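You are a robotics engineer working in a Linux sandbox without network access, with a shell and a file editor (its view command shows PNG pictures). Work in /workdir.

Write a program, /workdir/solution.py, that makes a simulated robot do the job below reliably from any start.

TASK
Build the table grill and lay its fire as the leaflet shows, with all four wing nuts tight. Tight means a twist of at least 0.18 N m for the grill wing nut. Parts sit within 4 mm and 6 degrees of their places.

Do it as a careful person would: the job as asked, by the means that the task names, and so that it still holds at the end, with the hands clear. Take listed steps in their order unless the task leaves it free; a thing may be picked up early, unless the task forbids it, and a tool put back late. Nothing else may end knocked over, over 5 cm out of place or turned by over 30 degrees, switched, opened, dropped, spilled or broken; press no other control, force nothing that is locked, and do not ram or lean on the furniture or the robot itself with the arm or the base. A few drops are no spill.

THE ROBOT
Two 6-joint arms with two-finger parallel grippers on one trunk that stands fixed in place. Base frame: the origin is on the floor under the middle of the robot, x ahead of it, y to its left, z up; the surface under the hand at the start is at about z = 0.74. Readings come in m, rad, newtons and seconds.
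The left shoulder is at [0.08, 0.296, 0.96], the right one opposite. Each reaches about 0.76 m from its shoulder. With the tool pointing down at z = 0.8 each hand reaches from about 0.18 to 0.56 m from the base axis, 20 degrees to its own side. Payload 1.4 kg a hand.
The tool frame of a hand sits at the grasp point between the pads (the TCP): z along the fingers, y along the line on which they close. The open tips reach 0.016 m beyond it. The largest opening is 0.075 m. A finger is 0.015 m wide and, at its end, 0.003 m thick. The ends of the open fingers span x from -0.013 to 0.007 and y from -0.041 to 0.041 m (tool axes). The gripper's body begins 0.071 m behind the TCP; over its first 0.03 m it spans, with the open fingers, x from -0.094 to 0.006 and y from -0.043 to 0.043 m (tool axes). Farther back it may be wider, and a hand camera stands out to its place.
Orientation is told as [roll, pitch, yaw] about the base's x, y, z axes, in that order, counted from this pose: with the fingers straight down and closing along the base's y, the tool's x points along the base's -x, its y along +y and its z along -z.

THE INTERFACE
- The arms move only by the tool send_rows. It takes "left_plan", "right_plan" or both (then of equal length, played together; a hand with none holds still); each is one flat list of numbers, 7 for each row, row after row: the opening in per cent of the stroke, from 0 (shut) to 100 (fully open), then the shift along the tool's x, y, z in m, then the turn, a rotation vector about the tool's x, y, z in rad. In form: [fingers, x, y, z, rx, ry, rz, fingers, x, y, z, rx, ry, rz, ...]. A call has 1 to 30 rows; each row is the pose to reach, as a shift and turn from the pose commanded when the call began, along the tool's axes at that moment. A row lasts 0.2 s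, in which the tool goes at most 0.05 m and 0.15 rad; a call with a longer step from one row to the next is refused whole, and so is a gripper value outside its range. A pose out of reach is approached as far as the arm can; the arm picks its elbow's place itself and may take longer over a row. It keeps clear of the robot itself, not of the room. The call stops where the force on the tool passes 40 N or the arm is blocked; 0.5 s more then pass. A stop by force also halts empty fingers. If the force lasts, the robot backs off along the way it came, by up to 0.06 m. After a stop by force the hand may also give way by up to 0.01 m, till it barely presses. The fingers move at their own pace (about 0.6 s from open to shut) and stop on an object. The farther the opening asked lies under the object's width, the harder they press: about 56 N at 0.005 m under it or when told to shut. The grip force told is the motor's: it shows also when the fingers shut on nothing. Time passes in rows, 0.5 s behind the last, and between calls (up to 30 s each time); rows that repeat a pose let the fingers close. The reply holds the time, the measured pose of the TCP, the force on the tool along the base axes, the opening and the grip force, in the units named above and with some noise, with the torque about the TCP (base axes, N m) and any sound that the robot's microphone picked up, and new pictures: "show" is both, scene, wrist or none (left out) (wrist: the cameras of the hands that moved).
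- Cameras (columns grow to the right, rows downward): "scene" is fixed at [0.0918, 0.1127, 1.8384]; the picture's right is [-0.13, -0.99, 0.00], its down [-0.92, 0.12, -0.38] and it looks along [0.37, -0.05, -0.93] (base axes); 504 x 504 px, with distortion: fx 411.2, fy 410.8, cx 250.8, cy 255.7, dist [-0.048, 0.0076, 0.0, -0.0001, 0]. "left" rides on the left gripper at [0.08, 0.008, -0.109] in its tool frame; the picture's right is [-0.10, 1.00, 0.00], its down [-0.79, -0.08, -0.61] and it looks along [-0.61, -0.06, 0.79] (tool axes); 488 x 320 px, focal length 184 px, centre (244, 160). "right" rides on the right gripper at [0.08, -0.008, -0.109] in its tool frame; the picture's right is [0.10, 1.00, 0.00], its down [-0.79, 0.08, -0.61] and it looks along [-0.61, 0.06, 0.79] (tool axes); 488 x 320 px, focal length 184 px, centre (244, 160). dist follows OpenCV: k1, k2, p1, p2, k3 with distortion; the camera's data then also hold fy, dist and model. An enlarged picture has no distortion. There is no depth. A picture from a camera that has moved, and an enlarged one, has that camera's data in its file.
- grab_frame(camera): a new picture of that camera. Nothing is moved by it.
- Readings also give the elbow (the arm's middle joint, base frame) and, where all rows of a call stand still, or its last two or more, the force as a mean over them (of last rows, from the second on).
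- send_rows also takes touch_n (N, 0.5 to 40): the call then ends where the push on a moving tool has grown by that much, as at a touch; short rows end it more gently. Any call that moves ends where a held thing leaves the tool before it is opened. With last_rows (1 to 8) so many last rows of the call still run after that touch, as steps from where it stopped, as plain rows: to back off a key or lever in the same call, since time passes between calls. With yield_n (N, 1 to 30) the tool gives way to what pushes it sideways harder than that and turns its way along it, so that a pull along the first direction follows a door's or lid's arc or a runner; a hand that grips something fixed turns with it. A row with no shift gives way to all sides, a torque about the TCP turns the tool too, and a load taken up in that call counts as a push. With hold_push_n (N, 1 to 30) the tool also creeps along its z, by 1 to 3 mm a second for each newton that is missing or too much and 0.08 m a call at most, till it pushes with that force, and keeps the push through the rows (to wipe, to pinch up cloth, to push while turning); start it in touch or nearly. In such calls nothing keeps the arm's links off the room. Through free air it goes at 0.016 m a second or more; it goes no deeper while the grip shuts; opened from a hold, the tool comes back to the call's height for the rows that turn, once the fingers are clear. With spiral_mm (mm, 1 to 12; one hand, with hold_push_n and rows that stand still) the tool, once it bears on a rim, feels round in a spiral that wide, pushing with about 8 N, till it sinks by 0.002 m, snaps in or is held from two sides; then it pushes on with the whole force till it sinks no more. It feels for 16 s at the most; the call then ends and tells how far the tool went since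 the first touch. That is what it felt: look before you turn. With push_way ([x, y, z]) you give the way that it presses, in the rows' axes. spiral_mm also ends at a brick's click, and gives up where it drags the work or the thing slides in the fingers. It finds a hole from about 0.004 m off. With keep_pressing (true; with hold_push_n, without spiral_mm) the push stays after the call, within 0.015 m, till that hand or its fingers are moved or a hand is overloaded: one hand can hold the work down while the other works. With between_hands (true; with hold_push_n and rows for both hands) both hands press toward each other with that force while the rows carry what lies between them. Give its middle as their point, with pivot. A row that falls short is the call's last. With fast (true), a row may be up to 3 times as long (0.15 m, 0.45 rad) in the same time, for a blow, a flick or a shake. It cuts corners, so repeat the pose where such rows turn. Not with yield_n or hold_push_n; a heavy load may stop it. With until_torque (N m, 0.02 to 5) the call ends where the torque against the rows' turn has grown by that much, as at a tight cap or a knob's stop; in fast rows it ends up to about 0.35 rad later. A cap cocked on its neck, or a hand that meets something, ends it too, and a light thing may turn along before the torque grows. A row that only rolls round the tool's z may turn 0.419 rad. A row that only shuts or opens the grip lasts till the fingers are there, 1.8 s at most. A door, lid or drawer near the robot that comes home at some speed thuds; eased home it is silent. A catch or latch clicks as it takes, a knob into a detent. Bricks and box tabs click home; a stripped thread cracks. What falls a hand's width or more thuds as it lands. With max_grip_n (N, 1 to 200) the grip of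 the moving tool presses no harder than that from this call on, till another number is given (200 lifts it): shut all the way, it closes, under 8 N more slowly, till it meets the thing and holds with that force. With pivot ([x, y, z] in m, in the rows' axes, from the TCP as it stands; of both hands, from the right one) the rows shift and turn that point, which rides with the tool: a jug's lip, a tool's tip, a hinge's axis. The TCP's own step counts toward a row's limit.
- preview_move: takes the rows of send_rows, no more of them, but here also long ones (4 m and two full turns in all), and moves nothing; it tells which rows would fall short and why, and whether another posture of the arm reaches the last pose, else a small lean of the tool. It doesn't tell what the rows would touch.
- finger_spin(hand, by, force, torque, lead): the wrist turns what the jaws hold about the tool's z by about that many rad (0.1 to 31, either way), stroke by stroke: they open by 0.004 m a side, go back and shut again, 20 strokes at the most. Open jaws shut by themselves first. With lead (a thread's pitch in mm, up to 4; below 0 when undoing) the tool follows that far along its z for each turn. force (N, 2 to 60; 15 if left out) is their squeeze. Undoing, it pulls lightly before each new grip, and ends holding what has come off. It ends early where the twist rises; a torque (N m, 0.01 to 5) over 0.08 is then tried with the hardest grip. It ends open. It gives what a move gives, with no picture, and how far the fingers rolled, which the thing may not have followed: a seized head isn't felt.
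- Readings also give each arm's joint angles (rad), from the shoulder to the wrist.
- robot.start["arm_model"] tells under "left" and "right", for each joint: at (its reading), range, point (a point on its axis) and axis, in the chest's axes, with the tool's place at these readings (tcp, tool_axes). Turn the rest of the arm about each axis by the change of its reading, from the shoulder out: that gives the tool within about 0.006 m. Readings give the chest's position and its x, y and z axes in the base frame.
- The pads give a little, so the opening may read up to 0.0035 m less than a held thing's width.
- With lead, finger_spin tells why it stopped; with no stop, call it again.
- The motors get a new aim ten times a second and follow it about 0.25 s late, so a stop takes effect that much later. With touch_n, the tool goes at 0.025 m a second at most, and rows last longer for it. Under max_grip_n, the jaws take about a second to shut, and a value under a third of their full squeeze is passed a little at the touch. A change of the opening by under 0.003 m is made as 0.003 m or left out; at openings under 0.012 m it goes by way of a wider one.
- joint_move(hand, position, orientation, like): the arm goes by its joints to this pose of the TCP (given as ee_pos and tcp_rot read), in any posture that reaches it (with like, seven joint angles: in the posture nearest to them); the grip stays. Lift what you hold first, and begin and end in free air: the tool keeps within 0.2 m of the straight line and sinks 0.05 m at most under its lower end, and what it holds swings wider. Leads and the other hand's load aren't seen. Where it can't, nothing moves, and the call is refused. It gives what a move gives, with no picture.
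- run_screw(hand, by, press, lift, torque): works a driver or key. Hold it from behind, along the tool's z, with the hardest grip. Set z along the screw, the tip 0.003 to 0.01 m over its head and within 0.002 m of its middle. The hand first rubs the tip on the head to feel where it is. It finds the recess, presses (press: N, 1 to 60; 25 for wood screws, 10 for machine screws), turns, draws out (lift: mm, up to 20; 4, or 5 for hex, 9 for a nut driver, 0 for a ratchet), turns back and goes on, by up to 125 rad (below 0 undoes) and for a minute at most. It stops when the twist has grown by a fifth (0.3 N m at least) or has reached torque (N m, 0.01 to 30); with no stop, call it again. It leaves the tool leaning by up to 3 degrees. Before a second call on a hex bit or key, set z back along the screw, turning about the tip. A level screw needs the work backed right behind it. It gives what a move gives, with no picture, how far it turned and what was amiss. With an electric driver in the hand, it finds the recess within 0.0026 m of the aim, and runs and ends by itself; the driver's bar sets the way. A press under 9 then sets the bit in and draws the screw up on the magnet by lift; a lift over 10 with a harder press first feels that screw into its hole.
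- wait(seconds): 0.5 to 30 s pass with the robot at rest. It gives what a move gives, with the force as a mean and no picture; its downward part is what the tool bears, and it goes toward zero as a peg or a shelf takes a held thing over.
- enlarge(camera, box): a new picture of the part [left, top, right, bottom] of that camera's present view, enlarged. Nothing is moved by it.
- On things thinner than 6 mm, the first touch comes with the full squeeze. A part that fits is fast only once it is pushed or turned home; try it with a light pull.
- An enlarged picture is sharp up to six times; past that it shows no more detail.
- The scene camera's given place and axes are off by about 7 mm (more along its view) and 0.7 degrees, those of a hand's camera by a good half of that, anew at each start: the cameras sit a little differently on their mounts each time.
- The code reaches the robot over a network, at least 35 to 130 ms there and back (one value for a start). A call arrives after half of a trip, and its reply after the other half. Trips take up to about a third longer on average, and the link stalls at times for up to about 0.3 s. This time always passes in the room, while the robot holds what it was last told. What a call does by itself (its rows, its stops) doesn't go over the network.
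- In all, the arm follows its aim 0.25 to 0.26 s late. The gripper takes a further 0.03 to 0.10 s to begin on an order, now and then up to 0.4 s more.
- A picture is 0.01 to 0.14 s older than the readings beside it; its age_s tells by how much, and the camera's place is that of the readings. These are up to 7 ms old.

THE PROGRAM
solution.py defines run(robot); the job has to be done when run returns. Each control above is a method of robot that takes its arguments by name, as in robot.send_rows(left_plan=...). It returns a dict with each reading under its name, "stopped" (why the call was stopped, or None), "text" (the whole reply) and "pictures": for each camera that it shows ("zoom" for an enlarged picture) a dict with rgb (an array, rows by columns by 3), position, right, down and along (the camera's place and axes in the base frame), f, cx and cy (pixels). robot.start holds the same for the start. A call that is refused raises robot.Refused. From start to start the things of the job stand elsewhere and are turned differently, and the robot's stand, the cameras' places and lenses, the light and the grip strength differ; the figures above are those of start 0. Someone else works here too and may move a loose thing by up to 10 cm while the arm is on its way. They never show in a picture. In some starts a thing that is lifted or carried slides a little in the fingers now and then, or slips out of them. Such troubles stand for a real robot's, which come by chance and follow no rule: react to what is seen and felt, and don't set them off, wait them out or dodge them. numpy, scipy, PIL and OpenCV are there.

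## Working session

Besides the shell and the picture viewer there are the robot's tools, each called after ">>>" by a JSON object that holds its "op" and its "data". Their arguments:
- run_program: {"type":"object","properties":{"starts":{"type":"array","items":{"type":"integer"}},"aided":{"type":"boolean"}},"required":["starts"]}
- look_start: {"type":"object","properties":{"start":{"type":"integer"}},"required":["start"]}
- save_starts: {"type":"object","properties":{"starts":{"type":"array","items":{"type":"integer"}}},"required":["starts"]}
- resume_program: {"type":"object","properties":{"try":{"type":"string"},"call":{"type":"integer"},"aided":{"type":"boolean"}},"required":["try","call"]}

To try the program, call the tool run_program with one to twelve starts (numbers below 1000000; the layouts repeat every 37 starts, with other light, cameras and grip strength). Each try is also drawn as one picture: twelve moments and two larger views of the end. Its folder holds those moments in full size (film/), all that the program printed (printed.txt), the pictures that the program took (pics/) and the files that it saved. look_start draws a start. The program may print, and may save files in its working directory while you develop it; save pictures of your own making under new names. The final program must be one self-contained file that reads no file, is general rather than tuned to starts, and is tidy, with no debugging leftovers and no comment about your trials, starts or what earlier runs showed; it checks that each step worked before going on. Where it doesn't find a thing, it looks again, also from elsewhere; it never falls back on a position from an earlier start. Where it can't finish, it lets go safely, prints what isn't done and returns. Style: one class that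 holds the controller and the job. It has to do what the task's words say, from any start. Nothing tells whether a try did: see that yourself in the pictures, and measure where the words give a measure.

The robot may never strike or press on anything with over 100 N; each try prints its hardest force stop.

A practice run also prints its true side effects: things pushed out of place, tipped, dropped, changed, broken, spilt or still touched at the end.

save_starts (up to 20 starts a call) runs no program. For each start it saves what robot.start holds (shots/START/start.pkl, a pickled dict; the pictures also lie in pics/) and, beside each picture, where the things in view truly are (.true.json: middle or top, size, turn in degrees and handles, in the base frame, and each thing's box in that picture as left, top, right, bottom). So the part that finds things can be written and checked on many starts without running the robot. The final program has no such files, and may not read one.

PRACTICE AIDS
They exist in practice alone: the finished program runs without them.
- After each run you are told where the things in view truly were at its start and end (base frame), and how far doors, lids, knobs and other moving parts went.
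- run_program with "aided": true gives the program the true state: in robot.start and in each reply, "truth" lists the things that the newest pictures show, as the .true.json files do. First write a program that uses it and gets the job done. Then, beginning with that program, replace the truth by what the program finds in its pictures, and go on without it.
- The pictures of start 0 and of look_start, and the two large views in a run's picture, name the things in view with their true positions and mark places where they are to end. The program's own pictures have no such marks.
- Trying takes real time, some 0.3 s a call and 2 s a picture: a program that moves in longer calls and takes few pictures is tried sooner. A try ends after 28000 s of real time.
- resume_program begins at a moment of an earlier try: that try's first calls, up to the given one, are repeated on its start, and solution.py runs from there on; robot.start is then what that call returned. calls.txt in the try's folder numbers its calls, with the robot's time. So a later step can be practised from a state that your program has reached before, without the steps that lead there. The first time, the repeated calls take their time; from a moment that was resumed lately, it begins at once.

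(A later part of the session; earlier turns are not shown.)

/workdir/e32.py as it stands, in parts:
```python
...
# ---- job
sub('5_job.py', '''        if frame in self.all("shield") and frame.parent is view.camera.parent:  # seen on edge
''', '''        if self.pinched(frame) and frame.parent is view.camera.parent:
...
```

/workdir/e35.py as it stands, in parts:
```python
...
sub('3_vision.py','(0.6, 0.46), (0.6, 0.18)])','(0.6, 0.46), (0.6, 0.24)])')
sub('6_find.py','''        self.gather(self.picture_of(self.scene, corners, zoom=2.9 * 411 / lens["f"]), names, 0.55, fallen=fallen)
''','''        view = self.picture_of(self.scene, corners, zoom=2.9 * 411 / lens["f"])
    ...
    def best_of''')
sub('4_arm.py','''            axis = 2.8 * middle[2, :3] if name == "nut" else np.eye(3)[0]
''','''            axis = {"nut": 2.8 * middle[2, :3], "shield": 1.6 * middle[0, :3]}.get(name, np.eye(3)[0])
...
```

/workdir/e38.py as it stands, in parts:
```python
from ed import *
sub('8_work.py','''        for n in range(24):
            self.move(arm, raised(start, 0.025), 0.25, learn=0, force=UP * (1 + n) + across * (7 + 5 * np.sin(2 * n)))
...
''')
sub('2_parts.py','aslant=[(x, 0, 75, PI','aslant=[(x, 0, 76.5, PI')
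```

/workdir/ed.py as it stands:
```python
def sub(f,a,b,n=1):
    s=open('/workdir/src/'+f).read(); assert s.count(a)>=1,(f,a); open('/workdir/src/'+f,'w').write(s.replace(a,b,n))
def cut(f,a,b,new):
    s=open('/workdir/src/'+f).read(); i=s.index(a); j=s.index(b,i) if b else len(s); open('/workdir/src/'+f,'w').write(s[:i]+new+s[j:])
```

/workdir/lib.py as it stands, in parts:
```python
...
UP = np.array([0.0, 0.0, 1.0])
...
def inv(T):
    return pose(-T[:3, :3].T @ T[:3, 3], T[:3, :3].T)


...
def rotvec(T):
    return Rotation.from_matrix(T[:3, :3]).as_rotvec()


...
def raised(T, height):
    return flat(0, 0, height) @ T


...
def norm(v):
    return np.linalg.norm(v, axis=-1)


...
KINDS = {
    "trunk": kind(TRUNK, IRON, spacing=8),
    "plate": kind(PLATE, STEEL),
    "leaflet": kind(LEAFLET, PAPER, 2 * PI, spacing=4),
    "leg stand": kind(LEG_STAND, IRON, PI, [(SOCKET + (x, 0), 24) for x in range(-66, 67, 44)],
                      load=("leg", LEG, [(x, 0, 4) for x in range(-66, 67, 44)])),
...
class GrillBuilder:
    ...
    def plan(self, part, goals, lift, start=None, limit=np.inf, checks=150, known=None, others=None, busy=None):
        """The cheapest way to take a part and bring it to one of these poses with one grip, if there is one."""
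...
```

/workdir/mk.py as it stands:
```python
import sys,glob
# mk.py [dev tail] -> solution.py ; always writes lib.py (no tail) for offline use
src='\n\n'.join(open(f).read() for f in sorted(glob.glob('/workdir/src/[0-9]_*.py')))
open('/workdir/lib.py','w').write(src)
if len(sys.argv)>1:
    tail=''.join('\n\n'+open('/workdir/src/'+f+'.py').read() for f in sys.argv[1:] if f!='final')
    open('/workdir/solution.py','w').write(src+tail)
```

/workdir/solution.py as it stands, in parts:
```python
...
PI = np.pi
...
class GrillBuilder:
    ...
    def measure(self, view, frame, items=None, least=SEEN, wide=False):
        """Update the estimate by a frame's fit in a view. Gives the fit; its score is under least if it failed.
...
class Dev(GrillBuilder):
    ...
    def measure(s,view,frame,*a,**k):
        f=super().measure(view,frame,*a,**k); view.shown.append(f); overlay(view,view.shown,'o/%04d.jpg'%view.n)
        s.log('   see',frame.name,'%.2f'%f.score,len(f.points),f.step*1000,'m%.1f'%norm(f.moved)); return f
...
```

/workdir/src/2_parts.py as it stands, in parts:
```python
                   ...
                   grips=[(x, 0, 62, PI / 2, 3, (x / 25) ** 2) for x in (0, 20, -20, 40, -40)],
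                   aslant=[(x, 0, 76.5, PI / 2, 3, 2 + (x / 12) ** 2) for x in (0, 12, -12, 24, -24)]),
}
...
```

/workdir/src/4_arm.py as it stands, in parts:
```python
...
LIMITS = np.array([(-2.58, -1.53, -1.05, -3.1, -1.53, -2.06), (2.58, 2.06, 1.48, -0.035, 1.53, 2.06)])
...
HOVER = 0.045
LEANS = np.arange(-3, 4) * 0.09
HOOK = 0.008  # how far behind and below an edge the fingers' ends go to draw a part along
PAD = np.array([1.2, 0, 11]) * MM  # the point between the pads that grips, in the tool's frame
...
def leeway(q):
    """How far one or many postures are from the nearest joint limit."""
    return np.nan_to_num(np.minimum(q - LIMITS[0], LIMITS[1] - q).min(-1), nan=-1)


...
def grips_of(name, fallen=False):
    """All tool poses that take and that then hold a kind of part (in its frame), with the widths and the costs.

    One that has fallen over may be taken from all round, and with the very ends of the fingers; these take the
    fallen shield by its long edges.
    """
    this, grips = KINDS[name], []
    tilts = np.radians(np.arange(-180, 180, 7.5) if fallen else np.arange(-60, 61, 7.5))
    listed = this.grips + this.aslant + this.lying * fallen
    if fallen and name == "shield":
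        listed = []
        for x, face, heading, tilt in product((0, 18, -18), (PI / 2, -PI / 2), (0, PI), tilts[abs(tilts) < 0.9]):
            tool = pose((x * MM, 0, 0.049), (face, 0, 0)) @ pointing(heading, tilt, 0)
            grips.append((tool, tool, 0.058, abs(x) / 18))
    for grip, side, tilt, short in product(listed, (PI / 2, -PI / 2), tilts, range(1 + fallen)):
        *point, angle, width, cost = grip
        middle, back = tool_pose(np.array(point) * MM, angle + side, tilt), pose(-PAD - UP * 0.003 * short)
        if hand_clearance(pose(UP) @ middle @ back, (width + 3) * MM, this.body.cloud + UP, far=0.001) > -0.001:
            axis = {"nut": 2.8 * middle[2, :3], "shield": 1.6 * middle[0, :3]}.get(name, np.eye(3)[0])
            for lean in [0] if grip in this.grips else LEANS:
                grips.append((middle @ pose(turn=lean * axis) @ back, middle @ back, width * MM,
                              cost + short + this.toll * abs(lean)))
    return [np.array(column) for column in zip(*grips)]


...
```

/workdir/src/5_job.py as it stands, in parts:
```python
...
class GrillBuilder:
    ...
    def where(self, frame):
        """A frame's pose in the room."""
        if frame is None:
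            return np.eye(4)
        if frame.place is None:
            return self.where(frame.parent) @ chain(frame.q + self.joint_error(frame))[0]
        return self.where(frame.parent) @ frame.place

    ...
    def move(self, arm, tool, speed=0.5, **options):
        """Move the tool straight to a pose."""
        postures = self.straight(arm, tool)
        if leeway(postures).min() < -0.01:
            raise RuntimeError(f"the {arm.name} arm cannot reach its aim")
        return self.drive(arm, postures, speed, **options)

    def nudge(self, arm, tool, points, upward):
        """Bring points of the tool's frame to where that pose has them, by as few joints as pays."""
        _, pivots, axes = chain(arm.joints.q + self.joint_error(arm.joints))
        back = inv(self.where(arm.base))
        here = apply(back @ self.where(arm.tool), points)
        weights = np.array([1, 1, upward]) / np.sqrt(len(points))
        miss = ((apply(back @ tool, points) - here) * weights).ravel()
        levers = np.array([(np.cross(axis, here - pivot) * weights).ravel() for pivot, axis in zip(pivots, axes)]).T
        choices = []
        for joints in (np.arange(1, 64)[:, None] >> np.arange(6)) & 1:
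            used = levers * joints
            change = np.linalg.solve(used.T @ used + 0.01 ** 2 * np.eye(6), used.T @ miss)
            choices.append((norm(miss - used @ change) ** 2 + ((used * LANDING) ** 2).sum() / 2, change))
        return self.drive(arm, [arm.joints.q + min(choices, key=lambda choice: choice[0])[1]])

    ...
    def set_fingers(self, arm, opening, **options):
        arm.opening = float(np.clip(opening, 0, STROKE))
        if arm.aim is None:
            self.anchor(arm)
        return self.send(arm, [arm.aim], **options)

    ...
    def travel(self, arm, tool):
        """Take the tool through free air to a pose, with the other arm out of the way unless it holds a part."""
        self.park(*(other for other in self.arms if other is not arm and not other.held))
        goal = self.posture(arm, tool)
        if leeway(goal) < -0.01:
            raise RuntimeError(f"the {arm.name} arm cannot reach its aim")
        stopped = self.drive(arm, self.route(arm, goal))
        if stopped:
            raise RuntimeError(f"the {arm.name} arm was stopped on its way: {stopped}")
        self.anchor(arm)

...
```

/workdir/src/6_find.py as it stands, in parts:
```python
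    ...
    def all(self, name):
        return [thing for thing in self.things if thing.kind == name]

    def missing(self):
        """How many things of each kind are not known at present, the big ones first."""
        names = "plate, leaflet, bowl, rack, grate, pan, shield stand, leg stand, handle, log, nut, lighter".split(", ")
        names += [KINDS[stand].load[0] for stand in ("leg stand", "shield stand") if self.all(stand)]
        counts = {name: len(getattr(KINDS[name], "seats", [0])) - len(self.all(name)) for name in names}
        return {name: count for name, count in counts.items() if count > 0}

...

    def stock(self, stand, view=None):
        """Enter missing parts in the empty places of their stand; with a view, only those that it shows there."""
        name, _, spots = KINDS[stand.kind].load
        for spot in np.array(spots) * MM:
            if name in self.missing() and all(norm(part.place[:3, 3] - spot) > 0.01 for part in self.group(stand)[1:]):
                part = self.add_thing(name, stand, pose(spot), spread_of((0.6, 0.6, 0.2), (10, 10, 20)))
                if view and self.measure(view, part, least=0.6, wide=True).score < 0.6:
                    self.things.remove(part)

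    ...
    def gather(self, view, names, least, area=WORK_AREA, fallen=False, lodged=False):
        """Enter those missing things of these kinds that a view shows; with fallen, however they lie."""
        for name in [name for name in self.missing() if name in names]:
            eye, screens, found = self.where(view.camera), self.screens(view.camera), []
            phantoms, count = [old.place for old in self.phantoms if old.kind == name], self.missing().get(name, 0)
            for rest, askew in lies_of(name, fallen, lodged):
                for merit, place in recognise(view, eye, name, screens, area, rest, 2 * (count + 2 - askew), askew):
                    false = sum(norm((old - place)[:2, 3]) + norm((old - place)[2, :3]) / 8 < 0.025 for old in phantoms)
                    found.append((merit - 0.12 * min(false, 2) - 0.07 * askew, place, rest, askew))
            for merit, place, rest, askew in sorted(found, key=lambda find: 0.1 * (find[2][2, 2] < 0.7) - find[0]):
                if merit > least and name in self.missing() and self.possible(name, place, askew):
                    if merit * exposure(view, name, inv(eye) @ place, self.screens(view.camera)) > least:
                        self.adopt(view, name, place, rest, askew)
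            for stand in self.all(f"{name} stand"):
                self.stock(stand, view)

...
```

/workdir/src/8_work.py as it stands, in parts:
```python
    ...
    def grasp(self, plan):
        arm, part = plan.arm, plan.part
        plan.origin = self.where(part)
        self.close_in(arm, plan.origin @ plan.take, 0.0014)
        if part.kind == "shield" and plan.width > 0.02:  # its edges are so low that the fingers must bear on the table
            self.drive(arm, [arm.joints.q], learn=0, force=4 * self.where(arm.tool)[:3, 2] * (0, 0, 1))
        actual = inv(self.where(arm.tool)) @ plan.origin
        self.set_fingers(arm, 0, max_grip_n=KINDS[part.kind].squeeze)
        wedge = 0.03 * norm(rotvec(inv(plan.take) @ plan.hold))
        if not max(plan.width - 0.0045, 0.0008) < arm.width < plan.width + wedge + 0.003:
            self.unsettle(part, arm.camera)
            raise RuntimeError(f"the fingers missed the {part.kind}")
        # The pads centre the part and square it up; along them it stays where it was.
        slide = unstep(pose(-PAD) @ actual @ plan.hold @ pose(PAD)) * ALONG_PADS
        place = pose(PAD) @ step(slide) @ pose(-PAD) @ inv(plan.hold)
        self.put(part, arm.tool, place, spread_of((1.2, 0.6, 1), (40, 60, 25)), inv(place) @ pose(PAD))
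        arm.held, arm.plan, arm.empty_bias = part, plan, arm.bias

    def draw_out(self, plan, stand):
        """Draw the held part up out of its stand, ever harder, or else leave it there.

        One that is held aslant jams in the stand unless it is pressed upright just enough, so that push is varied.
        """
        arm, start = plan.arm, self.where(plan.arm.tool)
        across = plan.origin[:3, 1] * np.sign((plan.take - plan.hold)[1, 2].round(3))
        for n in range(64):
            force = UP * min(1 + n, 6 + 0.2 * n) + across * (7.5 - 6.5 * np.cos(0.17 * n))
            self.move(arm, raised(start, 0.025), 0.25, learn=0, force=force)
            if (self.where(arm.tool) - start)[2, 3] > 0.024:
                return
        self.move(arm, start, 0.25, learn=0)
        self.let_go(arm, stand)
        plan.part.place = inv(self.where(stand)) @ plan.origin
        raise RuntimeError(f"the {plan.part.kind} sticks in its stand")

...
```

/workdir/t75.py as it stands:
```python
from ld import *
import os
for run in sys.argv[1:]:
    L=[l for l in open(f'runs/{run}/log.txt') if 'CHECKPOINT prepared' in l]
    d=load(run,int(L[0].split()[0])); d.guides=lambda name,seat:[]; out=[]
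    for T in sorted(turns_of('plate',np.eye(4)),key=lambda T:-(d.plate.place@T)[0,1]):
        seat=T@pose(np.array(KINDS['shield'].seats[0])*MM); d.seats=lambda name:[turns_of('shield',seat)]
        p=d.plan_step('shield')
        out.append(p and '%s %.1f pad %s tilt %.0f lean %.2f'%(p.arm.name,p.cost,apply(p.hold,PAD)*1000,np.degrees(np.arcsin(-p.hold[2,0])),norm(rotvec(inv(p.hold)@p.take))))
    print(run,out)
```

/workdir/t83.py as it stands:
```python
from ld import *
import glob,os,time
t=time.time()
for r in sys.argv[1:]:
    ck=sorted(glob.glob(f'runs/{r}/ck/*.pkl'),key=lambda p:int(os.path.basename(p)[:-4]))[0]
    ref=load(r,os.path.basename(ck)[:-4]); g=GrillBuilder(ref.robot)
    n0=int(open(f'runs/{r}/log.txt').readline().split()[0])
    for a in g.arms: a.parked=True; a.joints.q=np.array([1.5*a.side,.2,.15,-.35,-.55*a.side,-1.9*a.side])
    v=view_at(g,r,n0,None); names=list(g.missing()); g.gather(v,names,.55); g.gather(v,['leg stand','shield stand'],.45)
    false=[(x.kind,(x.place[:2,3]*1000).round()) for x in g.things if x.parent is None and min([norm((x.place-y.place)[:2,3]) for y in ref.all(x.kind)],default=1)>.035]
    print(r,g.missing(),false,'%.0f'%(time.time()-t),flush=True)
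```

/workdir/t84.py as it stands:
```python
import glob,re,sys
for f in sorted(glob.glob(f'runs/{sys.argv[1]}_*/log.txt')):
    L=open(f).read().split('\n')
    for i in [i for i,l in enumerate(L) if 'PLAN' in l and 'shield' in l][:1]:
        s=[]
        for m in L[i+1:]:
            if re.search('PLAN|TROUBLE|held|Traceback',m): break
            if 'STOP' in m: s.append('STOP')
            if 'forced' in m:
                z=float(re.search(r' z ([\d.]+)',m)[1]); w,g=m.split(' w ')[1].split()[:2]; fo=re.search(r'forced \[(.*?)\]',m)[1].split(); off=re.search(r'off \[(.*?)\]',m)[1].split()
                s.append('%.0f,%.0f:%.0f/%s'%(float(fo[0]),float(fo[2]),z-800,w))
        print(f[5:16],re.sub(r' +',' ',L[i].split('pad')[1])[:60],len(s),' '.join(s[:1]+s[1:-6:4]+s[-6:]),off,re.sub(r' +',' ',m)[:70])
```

```bash
cd /workdir && grep -n "LEANS" src/[1-8]*.py; cat > e39.py <<'E'
from ed import *
sub('4_arm.py','LEANS = np.arange(-3, 4) * 0.09\n','')
sub('4_arm.py','else LEANS:','else np.linspace(-0.27, 0.27, 15 if name == "shield" else 7):')
sub('5_job.py','if leeway(goal) < -0.01:','if leeway(goal) < -0.045:')
sub('5_job.py','if leeway(postures).min() < -0.01:','if leeway(postures).min() < -0.03:')
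sub('5_job.py','''            choices.append((norm(miss - used @ change)''','''            change = (np.clip(arm.joints.q + change, *LIMITS) - arm.joints.q) * joints
            choices.append((norm(miss - used @ change)''')
sub('8_work.py','''        self.set_fingers(arm, 0, max_grip_n=KINDS[part.kind].squeeze)
        wedge = 0.03 * norm(rotvec(inv(plan.take) @ plan.hold))
        if not max(plan.width - 0.0045, 0.0008) < arm.width < plan.width + wedge + 0.003:''','''        lean, squeeze = norm(rotvec(inv(plan.take) @ plan.hold)), KINDS[part.kind].squeeze
        self.set_fingers(arm, 0, max_grip_n=14 + 35 * lean if part.kind == "shield" and lean > 0.01 else squeeze)
        if not max(plan.width - 0.0045, 0.0008) < arm.width < plan.width + 0.03 * lean + 0.003:''')
sub('8_work.py','''        One that is held aslant jams in the stand unless it is pressed upright just enough, so that push is varied.
''','''        One that is held aslant jams there unless it is pressed upright just enough, so that push is varied. It is
        held lightly till it is out, since all these forces grow with the squeeze.
''')
sub('8_work.py','''            force = UP * min(1 + n, 6 + 0.2 * n) + across * (7.5 - 6.5 * np.cos(0.17 * n))
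            self.move(arm, raised(start, 0.025), 0.25, learn=0, force=force)
            if (self.where(arm.tool) - start)[2, 3] > 0.024:
                return
''','''            squeeze = self.reply[f"{arm.name}_grip_force"]
            force = UP * min(1 + n, 0.1 * squeeze + 0.2 * n) + across * squeeze * 0.13 * (1 - np.cos(0.2 * n))
            self.move(arm, raised(start, 0.025), 0.25, learn=0, force=force)
            if (self.where(arm.tool) - start)[2, 3] > 0.024:
                return self.set_fingers(arm, 0, max_grip_n=KINDS[plan.part.kind].squeeze)
''')
E
python3 e39.py && sed -i "s/s.append('%.0f,%.0f:%.0f\/%s'%(float(fo\[0\]),float(fo\[2\]),z-800,w))/s.append('%.0f,%.0f:%.0f\/%s\/%.0f'%(float(fo[0]),float(fo[2]),z-800,w,float(g)))/" t84.py && python3 mk.py dev_base dev_show dev_x16 && python3 t75.py 065_start54 065_start58 065_start45
```

```text
src/4_arm.py:16:LEANS = np.arange(-3, 4) * 0.09
src/4_arm.py:143:            for lean in [0] if grip in this.grips else LEANS:
065_start54 ['left 11.8 pad [12.   0.  76.5] tilt -22 lean 0.31', 'left 8.7 pad [ 0.   0.  76.5] tilt -15 lean 0.37']
065_start58 ['left 6.0 pad [ 0.   0.  76.5] tilt -22 lean 0.12', 'left 6.4 pad [ 0.   0.  76.5] tilt -30 lean 0.12']
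065_start45 ['left 14.6 pad [-12.    0.   76.5] tilt -30 lean 0.43', 'right 13.0 pad [ 0.   0.  76.5] tilt 30 lean 0.43']
```

>>> {"op": "run_program", "data": {"starts": [43,45,54,17,10,58]}}

```text
start 43: the program ran to its end; ended at 150 s after 110 calls; force stops 0; side effects: tb shield is still touched; picture: runs/066_start43/film.png
truly, at the start (base frame, m): grill foot plate middle [0.509, 0.073, 0.752], turned -89.0 degrees; ash pan middle [0.483, 0.395, 0.748], turned -172.0 degrees; grill leg middle [0.635, 0.231, 0.789], turned -90.0 degrees; grill leg middle [0.635, 0.187, 0.789], turned -90.0 degrees; grill leg middle [0.635, 0.143, 0.789], turned -90.0 degrees; grill leg middle [0.635, 0.099, 0.789], turned -90.0 degrees; fire bowl middle [0.714, 0.438, 0.762], turned 20.0 degrees; grill handle middle [0.413, 0.226, 0.747], turned -89.0 degrees; grill handle middle [0.374, 0.04, 0.747], turned 0.0 degrees; charcoal grate middle [0.596, -0.209, 0.747], turned 86.0 degrees; charcoal log middle [0.361, -0.347, 0.754], turned -94.0 degrees; charcoal log middle [0.669, -0.333, 0.754], turned 112.0 degrees; charcoal log middle [0.339, -0.252, 0.754], turned -31.0 degrees; wood-wool firelighter middle [0.521, -0.364, 0.755], turned -179.0 degrees; wood-wool firelighter middle [0.327, -0.016, 0.755], turned 34.0 degrees; cooking rack middle [0.458, -0.202, 0.759], turned -97.0 degrees
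truly, at the end (base frame, m): grill foot plate middle [0.509, 0.073, 0.752], turned -89.0 degrees; ash pan middle [0.483, 0.395, 0.748], turned -172.0 degrees; grill leg middle [0.635, 0.231, 0.789], turned -90.0 degrees; grill leg middle [0.635, 0.187, 0.789], turned -90.0 degrees; grill leg middle [0.635, 0.143, 0.789], turned -90.0 degrees; grill leg middle [0.635, 0.099, 0.789], turned -90.0 degrees; fire bowl middle [0.714, 0.438, 0.762], turned 20.0 degrees; grill handle middle [0.413, 0.226, 0.747], turned -89.0 degrees; grill handle middle [0.374, 0.04, 0.747], turned 0.0 degrees; charcoal grate middle [0.596, -0.209, 0.747], turned 86.0 degrees; charcoal log middle [0.361, -0.347, 0.754], turned -94.0 degrees; charcoal log middle [0.669, -0.333, 0.754], turned 112.0 degrees; charcoal log middle [0.339, -0.252, 0.754], turned -31.0 degrees; wood-wool firelighter middle [0.521, -0.364, 0.755], turned -179.0 degrees; wood-wool firelighter middle [0.327, -0.016, 0.755], turned 34.0 degrees; cooking rack middle [0.458, -0.202, 0.759], turned -97.0 degrees

start 45: the program ran to its end; ended at 134 s after 96 calls; force stops 0; side effects: tb shield is still touched; picture: runs/066_start45/film.png
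truly, at the start (base frame, m): grill foot plate middle [0.491, 0.065, 0.752], turned -98.0 degrees; ash pan middle [0.378, 0.516, 0.748], turned -111.0 degrees; grill leg middle [0.635, 0.181, 0.789], turned -90.0 degrees; grill leg middle [0.635, 0.137, 0.789], turned -90.0 degrees; grill leg middle [0.635, 0.093, 0.789], turned -90.0 degrees; grill leg middle [0.635, 0.049, 0.789], turned -90.0 degrees; fire bowl middle [0.547, 0.343, 0.762], turned -94.0 degrees; grill handle middle [0.326, -0.107, 0.747], turned 9.0 degrees; grill handle middle [0.464, -0.118, 0.747], turned 94.0 degrees; charcoal grate middle [0.657, -0.25, 0.747], turned -117.0 degrees; charcoal log middle [0.335, -0.415, 0.754], turned 76.0 degrees; charcoal log middle [0.578, -0.393, 0.754], turned -43.0 degrees; charcoal log middle [0.411, -0.411, 0.754], turned -172.0 degrees; wood-wool firelighter middle [0.321, -0.31, 0.755], turned 145.0 degrees; wood-wool firelighter middle [0.496, -0.368, 0.755], turned 125.0 degrees; cooking rack middle [0.418, -0.252, 0.759], turned 92.0 degrees
truly, at the end (base frame, m): grill foot plate middle [0.491, 0.065, 0.752], turned -98.0 degrees; ash pan middle [0.378, 0.516, 0.748], turned -111.0 degrees; grill leg middle [0.635, 0.181, 0.789], turned -90.0 degrees; grill leg middle [0.635, 0.137, 0.789], turned -90.0 degrees; grill leg middle [0.635, 0.093, 0.789], turned -90.0 degrees; grill leg middle [0.635, 0.049, 0.789], turned -90.0 degrees; fire bowl middle [0.547, 0.343, 0.762], turned -94.0 degrees; grill handle middle [0.326, -0.107, 0.747], turned 9.0 degrees; grill handle middle [0.464, -0.118, 0.747], turned 94.0 degrees; charcoal grate middle [0.657, -0.25, 0.747], turned -117.0 degrees; charcoal log middle [0.335, -0.415, 0.754],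 turned 76.0 degrees; charcoal log middle [0.578, -0.393, 0.754], turned -43.0 degrees; charcoal log middle [0.411, -0.411, 0.754], turned -172.0 degrees; wood-wool firelighter middle [0.321, -0.31, 0.755], turned 145.0 degrees; wood-wool firelighter middle [0.496, -0.368, 0.755], turned 125.0 degrees; cooking rack middle [0.418, -0.252, 0.759], turned 92.0 degrees

start 54: the program ran to its end; ended at 126 s after 100 calls; force stops 0; side effects: tb shield is still touched; picture: runs/066_start54/film.png
truly, at the start (base frame, m): grill foot plate middle [0.493, 0.18, 0.752], turned -96.0 degrees; ash pan middle [0.465, 0.609, 0.748], turned -82.0 degrees; grill leg middle [0.635, 0.331, 0.789], turned -90.0 degrees; grill leg middle [0.635, 0.287, 0.789], turned -90.0 degrees; grill leg middle [0.635, 0.243, 0.789], turned -90.0 degrees; grill leg middle [0.635, 0.199, 0.789], turned -90.0 degrees; fire bowl middle [0.753, 0.56, 0.762], turned 51.0 degrees; grill handle middle [0.418, 0.359, 0.747], turned -112.0 degrees; grill handle middle [0.347, 0.166, 0.747], turned -24.0 degrees; charcoal grate middle [0.79, -0.172, 0.747], turned -80.0 degrees; charcoal log middle [0.5, -0.353, 0.754], turned 32.0 degrees; charcoal log middle [0.42, -0.199, 0.754], turned -26.0 degrees; charcoal log middle [0.521, -0.207, 0.754], turned -174.0 degrees; wood-wool firelighter middle [0.498, -0.275, 0.755], turned 8.0 degrees; wood-wool firelighter middle [0.35, 0.067, 0.755], turned 180.0 degrees; cooking rack middle [0.527, -0.057, 0.759], turned 73.0 degrees
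truly, at the end (base frame, m): grill foot plate middle [0.493, 0.18, 0.752], turned -96.0 degrees; ash pan middle [0.465, 0.609, 0.748], turned -82.0 degrees; grill leg middle [0.635, 0.331, 0.789], turned -90.0 degrees; grill leg middle [0.635, 0.287, 0.789], turned -90.0 degrees; grill leg middle [0.635, 0.243, 0.789], turned -90.0 degrees; grill leg middle [0.635, 0.199, 0.789], turned -90.0 degrees; fire bowl middle [0.753, 0.56, 0.762], turned 51.0 degrees; grill handle middle [0.418, 0.359, 0.747], turned -112.0 degrees; grill handle middle [0.347, 0.166, 0.747], turned -24.0 degrees; charcoal grate middle [0.79, -0.172, 0.747], turned -80.0 degrees; charcoal log middle [0.5, -0.353, 0.754], turned 32.0 degrees; charcoal log middle [0.42, -0.199, 0.754], turned -26.0 degrees; charcoal log middle [0.521, -0.207, 0.754], turned -174.0 degrees; wood-wool firelighter middle [0.498, -0.275, 0.755], turned 8.0 degrees; wood-wool firelighter middle [0.35, 0.067, 0.755], turned 180.0 degrees; cooking rack middle [0.527, -0.057, 0.759], turned 73.0 degrees

start 17: the program ran to its end; ended at 186 s after 165 calls; force stops 0; side effects: tb shield is still touched; picture: runs/066_start17/film.png
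truly, at the start (base frame, m): grill foot plate middle [0.493, 0.18, 0.752], turned -96.0 degrees; ash pan middle [0.465, 0.609, 0.748], turned -82.0 degrees; grill leg middle [0.635, 0.331, 0.789], turned -90.0 degrees; grill leg middle [0.635, 0.287, 0.789], turned -90.0 degrees; grill leg middle [0.635, 0.243, 0.789], turned -90.0 degrees; grill leg middle [0.635, 0.199, 0.789], turned -90.0 degrees; fire bowl middle [0.753, 0.56, 0.762], turned 51.0 degrees; grill handle middle [0.418, 0.359, 0.747], turned -112.0 degrees; grill handle middle [0.347, 0.166, 0.747], turned -24.0 degrees; charcoal grate middle [0.79, -0.172, 0.747], turned -80.0 degrees; charcoal log middle [0.5, -0.353, 0.754], turned 32.0 degrees; charcoal log middle [0.42, -0.199, 0.754], turned -26.0 degrees; charcoal log middle [0.521, -0.207, 0.754], turned -174.0 degrees; wood-wool firelighter middle [0.498, -0.275, 0.755], turned 8.0 degrees; wood-wool firelighter middle [0.35, 0.067, 0.755], turned 180.0 degrees; cooking rack middle [0.527, -0.057, 0.759], turned 73.0 degrees
truly, at the end (base frame, m): grill foot plate middle [0.493, 0.18, 0.752], turned -96.0 degrees; ash pan middle [0.465, 0.609, 0.748], turned -82.0 degrees; grill leg middle [0.635, 0.331, 0.789], turned -90.0 degrees; grill leg middle [0.635, 0.287, 0.789], turned -90.0 degrees; grill leg middle [0.635, 0.243, 0.789], turned -90.0 degrees; grill leg middle [0.635, 0.199, 0.789], turned -90.0 degrees; fire bowl middle [0.753, 0.56, 0.762], turned 51.0 degrees; grill handle middle [0.418, 0.359, 0.747], turned -112.0 degrees; grill handle middle [0.347, 0.166, 0.747], turned -24.0 degrees; charcoal grate middle [0.79, -0.172, 0.747], turned -80.0 degrees; charcoal log middle [0.5, -0.353, 0.754], turned 32.0 degrees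; charcoal log middle [0.42, -0.199, 0.754], turned -26.0 degrees; charcoal log middle [0.521, -0.207, 0.754], turned -174.0 degrees; wood-wool firelighter middle [0.498, -0.275, 0.755], turned 8.0 degrees; wood-wool firelighter middle [0.35, 0.067, 0.755], turned 180.0 degrees; cooking rack middle [0.527, -0.057, 0.759], turned 73.0 degrees

start 10: the program ran to its end; ended at 130 s after 109 calls; force stops 0; side effects: tb shield is still touched; picture: runs/066_start10/film.png
truly, at the start (base frame, m): grill foot plate middle [0.511, 0.014, 0.752], turned -89.0 degrees; ash pan middle [0.403, 0.351, 0.748], turned -97.0 degrees; grill leg middle [0.635, 0.181, 0.789], turned -90.0 degrees; grill leg middle [0.635, 0.137, 0.789], turned -90.0 degrees; grill leg middle [0.635, 0.093, 0.789], turned -90.0 degrees; grill leg middle [0.635, 0.049, 0.789], turned -90.0 degrees; fire bowl middle [0.659, 0.378, 0.762], turned 161.0 degrees; grill handle middle [0.378, 0.011, 0.747], turned -165.0 degrees; grill handle middle [0.307, -0.156, 0.747], turned -6.0 degrees; charcoal grate middle [0.662, -0.258, 0.747], turned -111.0 degrees; charcoal log middle [0.345, -0.488, 0.754], turned 77.0 degrees; charcoal log middle [0.538, -0.39, 0.754], turned -100.0 degrees; charcoal log middle [0.567, -0.473, 0.754], turned -146.0 degrees; wood-wool firelighter middle [0.352, -0.305, 0.755], turned -46.0 degrees; wood-wool firelighter middle [0.472, -0.45, 0.755], turned -62.0 degrees; cooking rack middle [0.488, -0.225, 0.759], turned -63.0 degrees
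truly, at the end (base frame, m): grill foot plate middle [0.511, 0.014, 0.752], turned -89.0 degrees; ash pan middle [0.403, 0.351, 0.748], turned -97.0 degrees; grill leg middle [0.635, 0.181, 0.789], turned -90.0 degrees; grill leg middle [0.635, 0.137, 0.789], turned -90.0 degrees; grill leg middle [0.635, 0.093, 0.789], turned -90.0 degrees; grill leg middle [0.635, 0.049, 0.789], turned -90.0 degrees; fire bowl middle [0.659, 0.378, 0.762], turned 161.0 degrees; grill handle middle [0.378, 0.011, 0.747], turned -165.0 degrees; grill handle middle [0.307, -0.156, 0.747], turned -6.0 degrees; charcoal grate middle [0.662, -0.258, 0.747], turned -111.0 degrees; charcoal log middle [0.345, -0.488, 0.754], turned 77.0 degrees; charcoal log middle [0.538, -0.39, 0.754], turned -100.0 degrees; charcoal log middle [0.567, -0.473, 0.754], turned -146.0 degrees; wood-wool firelighter middle [0.352, -0.305, 0.755], turned -46.0 degrees; wood-wool firelighter middle [0.472, -0.45, 0.755], turned -62.0 degrees; cooking rack middle [0.488, -0.225, 0.759], turned -63.0 degrees

start 58: the program ran to its end; ended at 170 s after 150 calls; force stops 0; side effects: tb shield is still touched; picture: runs/066_start58/film.png
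truly, at the start (base frame, m): grill foot plate middle [0.427, 0.122, 0.752], turned -90.0 degrees; ash pan middle [0.364, 0.507, 0.748], turned -111.0 degrees; grill leg middle [0.585, 0.281, 0.789], turned -90.0 degrees; grill leg middle [0.585, 0.237, 0.789], turned -90.0 degrees; grill leg middle [0.585, 0.193, 0.789], turned -90.0 degrees; grill leg middle [0.585, 0.149, 0.789], turned -90.0 degrees; fire bowl middle [0.571, 0.539, 0.762], turned 177.0 degrees; grill handle middle [0.501, 0.342, 0.747], turned -174.0 degrees; grill handle middle [0.313, -0.12, 0.747], turned 168.0 degrees; charcoal grate middle [0.651, -0.165, 0.747], turned -17.0 degrees; charcoal log middle [0.337, -0.382, 0.754], turned 124.0 degrees; charcoal log middle [0.438, -0.321, 0.754], turned -129.0 degrees; charcoal log middle [0.584, -0.28, 0.754], turned 172.0 degrees; wood-wool firelighter middle [0.291, -0.006, 0.755], turned 99.0 degrees; wood-wool firelighter middle [0.344, -0.298, 0.755], turned -115.0 degrees; cooking rack middle [0.427, -0.162, 0.759], turned -90.0 degrees
truly, at the end (base frame, m): grill foot plate middle [0.427, 0.122, 0.752], turned -90.0 degrees; ash pan middle [0.364, 0.507, 0.748], turned -111.0 degrees; grill leg middle [0.585, 0.281, 0.789], turned -90.0 degrees; grill leg middle [0.585, 0.237, 0.789], turned -90.0 degrees; grill leg middle [0.585, 0.193, 0.789], turned -90.0 degrees; grill leg middle [0.585, 0.149, 0.789], turned -90.0 degrees; fire bowl middle [0.571, 0.539, 0.762], turned 177.0 degrees; grill handle middle [0.501, 0.342, 0.747], turned -174.0 degrees; grill handle middle [0.313, -0.12, 0.747], turned 168.0 degrees; charcoal grate middle [0.651, -0.165, 0.747], turned -17.0 degrees; charcoal log middle [0.337, -0.382, 0.754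], turned 124.0 degrees; charcoal log middle [0.438, -0.321, 0.754], turned -129.0 degrees; charcoal log middle [0.584, -0.28, 0.754], turned 172.0 degrees; wood-wool firelighter middle [0.291, -0.006, 0.755], turned 99.0 degrees; wood-wool firelighter middle [0.344, -0.298, 0.755], turned -115.0 degrees; cooking rack middle [0.427, -0.162, 0.759], turned -90.0 degrees
```

```bash
cd /workdir && python3 t84.py 066; grep -h RESULT runs/066_*/log.txt | sed -E 's/  */ /g'
```

```text
066_start10  [ 0. 0. 76.5] tilt -42 yaws -74 -89 23 23 lean -0.22 from [ 11 0,1:31/4.6/27 0,2:32/4.6/27 2,4:36/4.3/26 2,4:35/4.3/25 3,4:35/4.3/26 4,4:38/4.3/25 4,4:38/4.3/25 5,5:84/2.6/26 ['18.', '1.3', '31.9'] 100 126s held [-0.2 -0. -0.1 -4.5 20.2 -3. ] w2.3
066_start17  [-12. 0. 76.5] tilt -28 yaws 80 84 23 23 lean 0.27 from [63 9 0,1:34/4.3/23 0,2:38/4.1/22 0,3:40/4.1/22 1,3:41/4.1/22 1,3:41/4.1/22 2,3:42/4.1/22 2,4:43/4.1/22 3,4:96/2.4/22 ['22.9', '-1.9', '39.1'] 160 182s held [ -0.8 -0.1 0.3 -11.1 2.4 -8.3] w2.2
066_start43  [ 0. 0. 76.5] tilt -27 yaws 76 90 23 23 lean 0.37 from [626 12 0,1:31/6.2/48 0,2:32/6.2/47 2,4:35/6.0/29 2,4:35/6.0/30 3,4:36/6.0/29 4,5:37/6.0/28 4,5:38/5.8/27 5,5:38/5.6/27 6,5:101/2.6/26 ['30.9', '-4.2', '47.7'] 104 145s held [ 1. -0.1 -0.5 -8.7 41.8 -4. ] w2.2
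066_start45  [-12. 0. 76.5] tilt -27 yaws 77 83 23 23 lean 0.37 from [63 6 0,1:34/4.6/26 0,1:34/4.6/26 0,2:36/4.0/28 0,3:37/4.0/28 1,3:38/3.9/28 1,4:38/3.9/27 2,4:55/3.6/26 ['1.1', '-0.6', '2.8'] 91 130s held [ 0.3 0.4 -0.8 22.1 -2.3 17. ] w2.1
066_start54  [12. 0. 76.5] tilt -28 yaws 80 84 23 23 lean 0.27 from [636 13 0,1:31/4.8/24 0,2:32/4.8/24 1,3:40/4.4/22 2,4:41/4.4/22 3,4:41/4.4/23 4,4:42/4.4/22 4,4:42/4.4/22 4,4:44/4.8/24 6,5:94/2.8/22 ['30.2', '0.6', '40.6'] 95 121s held [ 0.6 -0.1 0.1 5.2 -5. 1.4] w2.2
066_start58  [ 0. 0. 76.5] tilt -22 yaws 87 90 23 23 lean 0.11 from [591 6 0,1:31/2.9/20 0,1:31/2.9/20 0,2:32/2.8/19 0,2:32/2.8/19 0,2:34/2.8/19 1,3:36/2.9/20 1,3:56/2.8/19 ['1.1', '2.', '1.5'] 145 166s held [ 0.7 -0.3 0.6 39.9 20.5 10.7] w2.2
109 130s RESULT over seat [ 1.7 -1.5 33.2 21.2 4.5 -5.9] held [-0.2 0.1 -0.3 -2.5 62.9 -8.9]
165 186s RESULT over seat [ 6.2 -0.8 33.9 -59.8 -17.6 -3.5] held [-0.8 -0.2 1. -3.7 71.9 -0.3]
110 149s RESULT over seat [ 6.6 0.9 42.3 1.1 -36.7 -4. ] held [ 0.7 -0. -0.6 -6. 49.1 -1.2]
96 134s RESULT over seat [-5. 11.6 21.3 84.5 19.6 4.7] held [ -2. 0.4 4. 20.9 -65.4 13.5]
100 125s RESULT over seat [ 7.1 -3.9 37.8 -122.5 -11.2 -7.3] held [ 0.1 -0.1 0.1 4.9 129.2 4.4]
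150 169s RESULT over seat [ -0.1 0.3 38. -30.4 -6.1 -0.3] held [ 0.5 -0.3 0.6 40.3 62. 9.5]
```

```bash
cd /workdir && cat > e40.py <<'E'
from ed import *
sub('2_parts.py','aslant=[(x, 0, 76.5, PI','aslant=[(x, 0, 75.5, PI')
sub('6_find.py','def stock(self, stand, view=None):','def stock(self, stand, view=None, least=0.6):')
sub('6_find.py','if view and self.measure(view, part, least=0.6, wide=True).score < 0.6:','if view and self.measure(view, part, least=least, wide=True).score < least:')
sub('6_find.py','''        for name in [name for name in self.missing() if name in names]:
            eye,''','''        for stand in [stand for name in names for stand in self.all(f"{name} stand")]:
            self.stock(stand, view, 0.69)
        for name in [name for name in self.missing() if name in names]:
            eye,''')
E
python3 e40.py && python3 mk.py dev_base dev_show dev_x8 && cp solution.py /tmp/solution_067.py && cp -r src /tmp/src_bak_067 && timeout 100 python3 t83.py 060_start25 && python3 -c "print([(n,n%37) for n in (80,82,84,91,95,90,101,75,77,78,81,85)])"
```

```text
060_start25 {} [] 13
[(80, 6), (82, 8), (84, 10), (91, 17), (95, 21), (90, 16), (101, 27), (75, 1), (77, 3), (78, 4), (81, 7), (85, 11)]
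```

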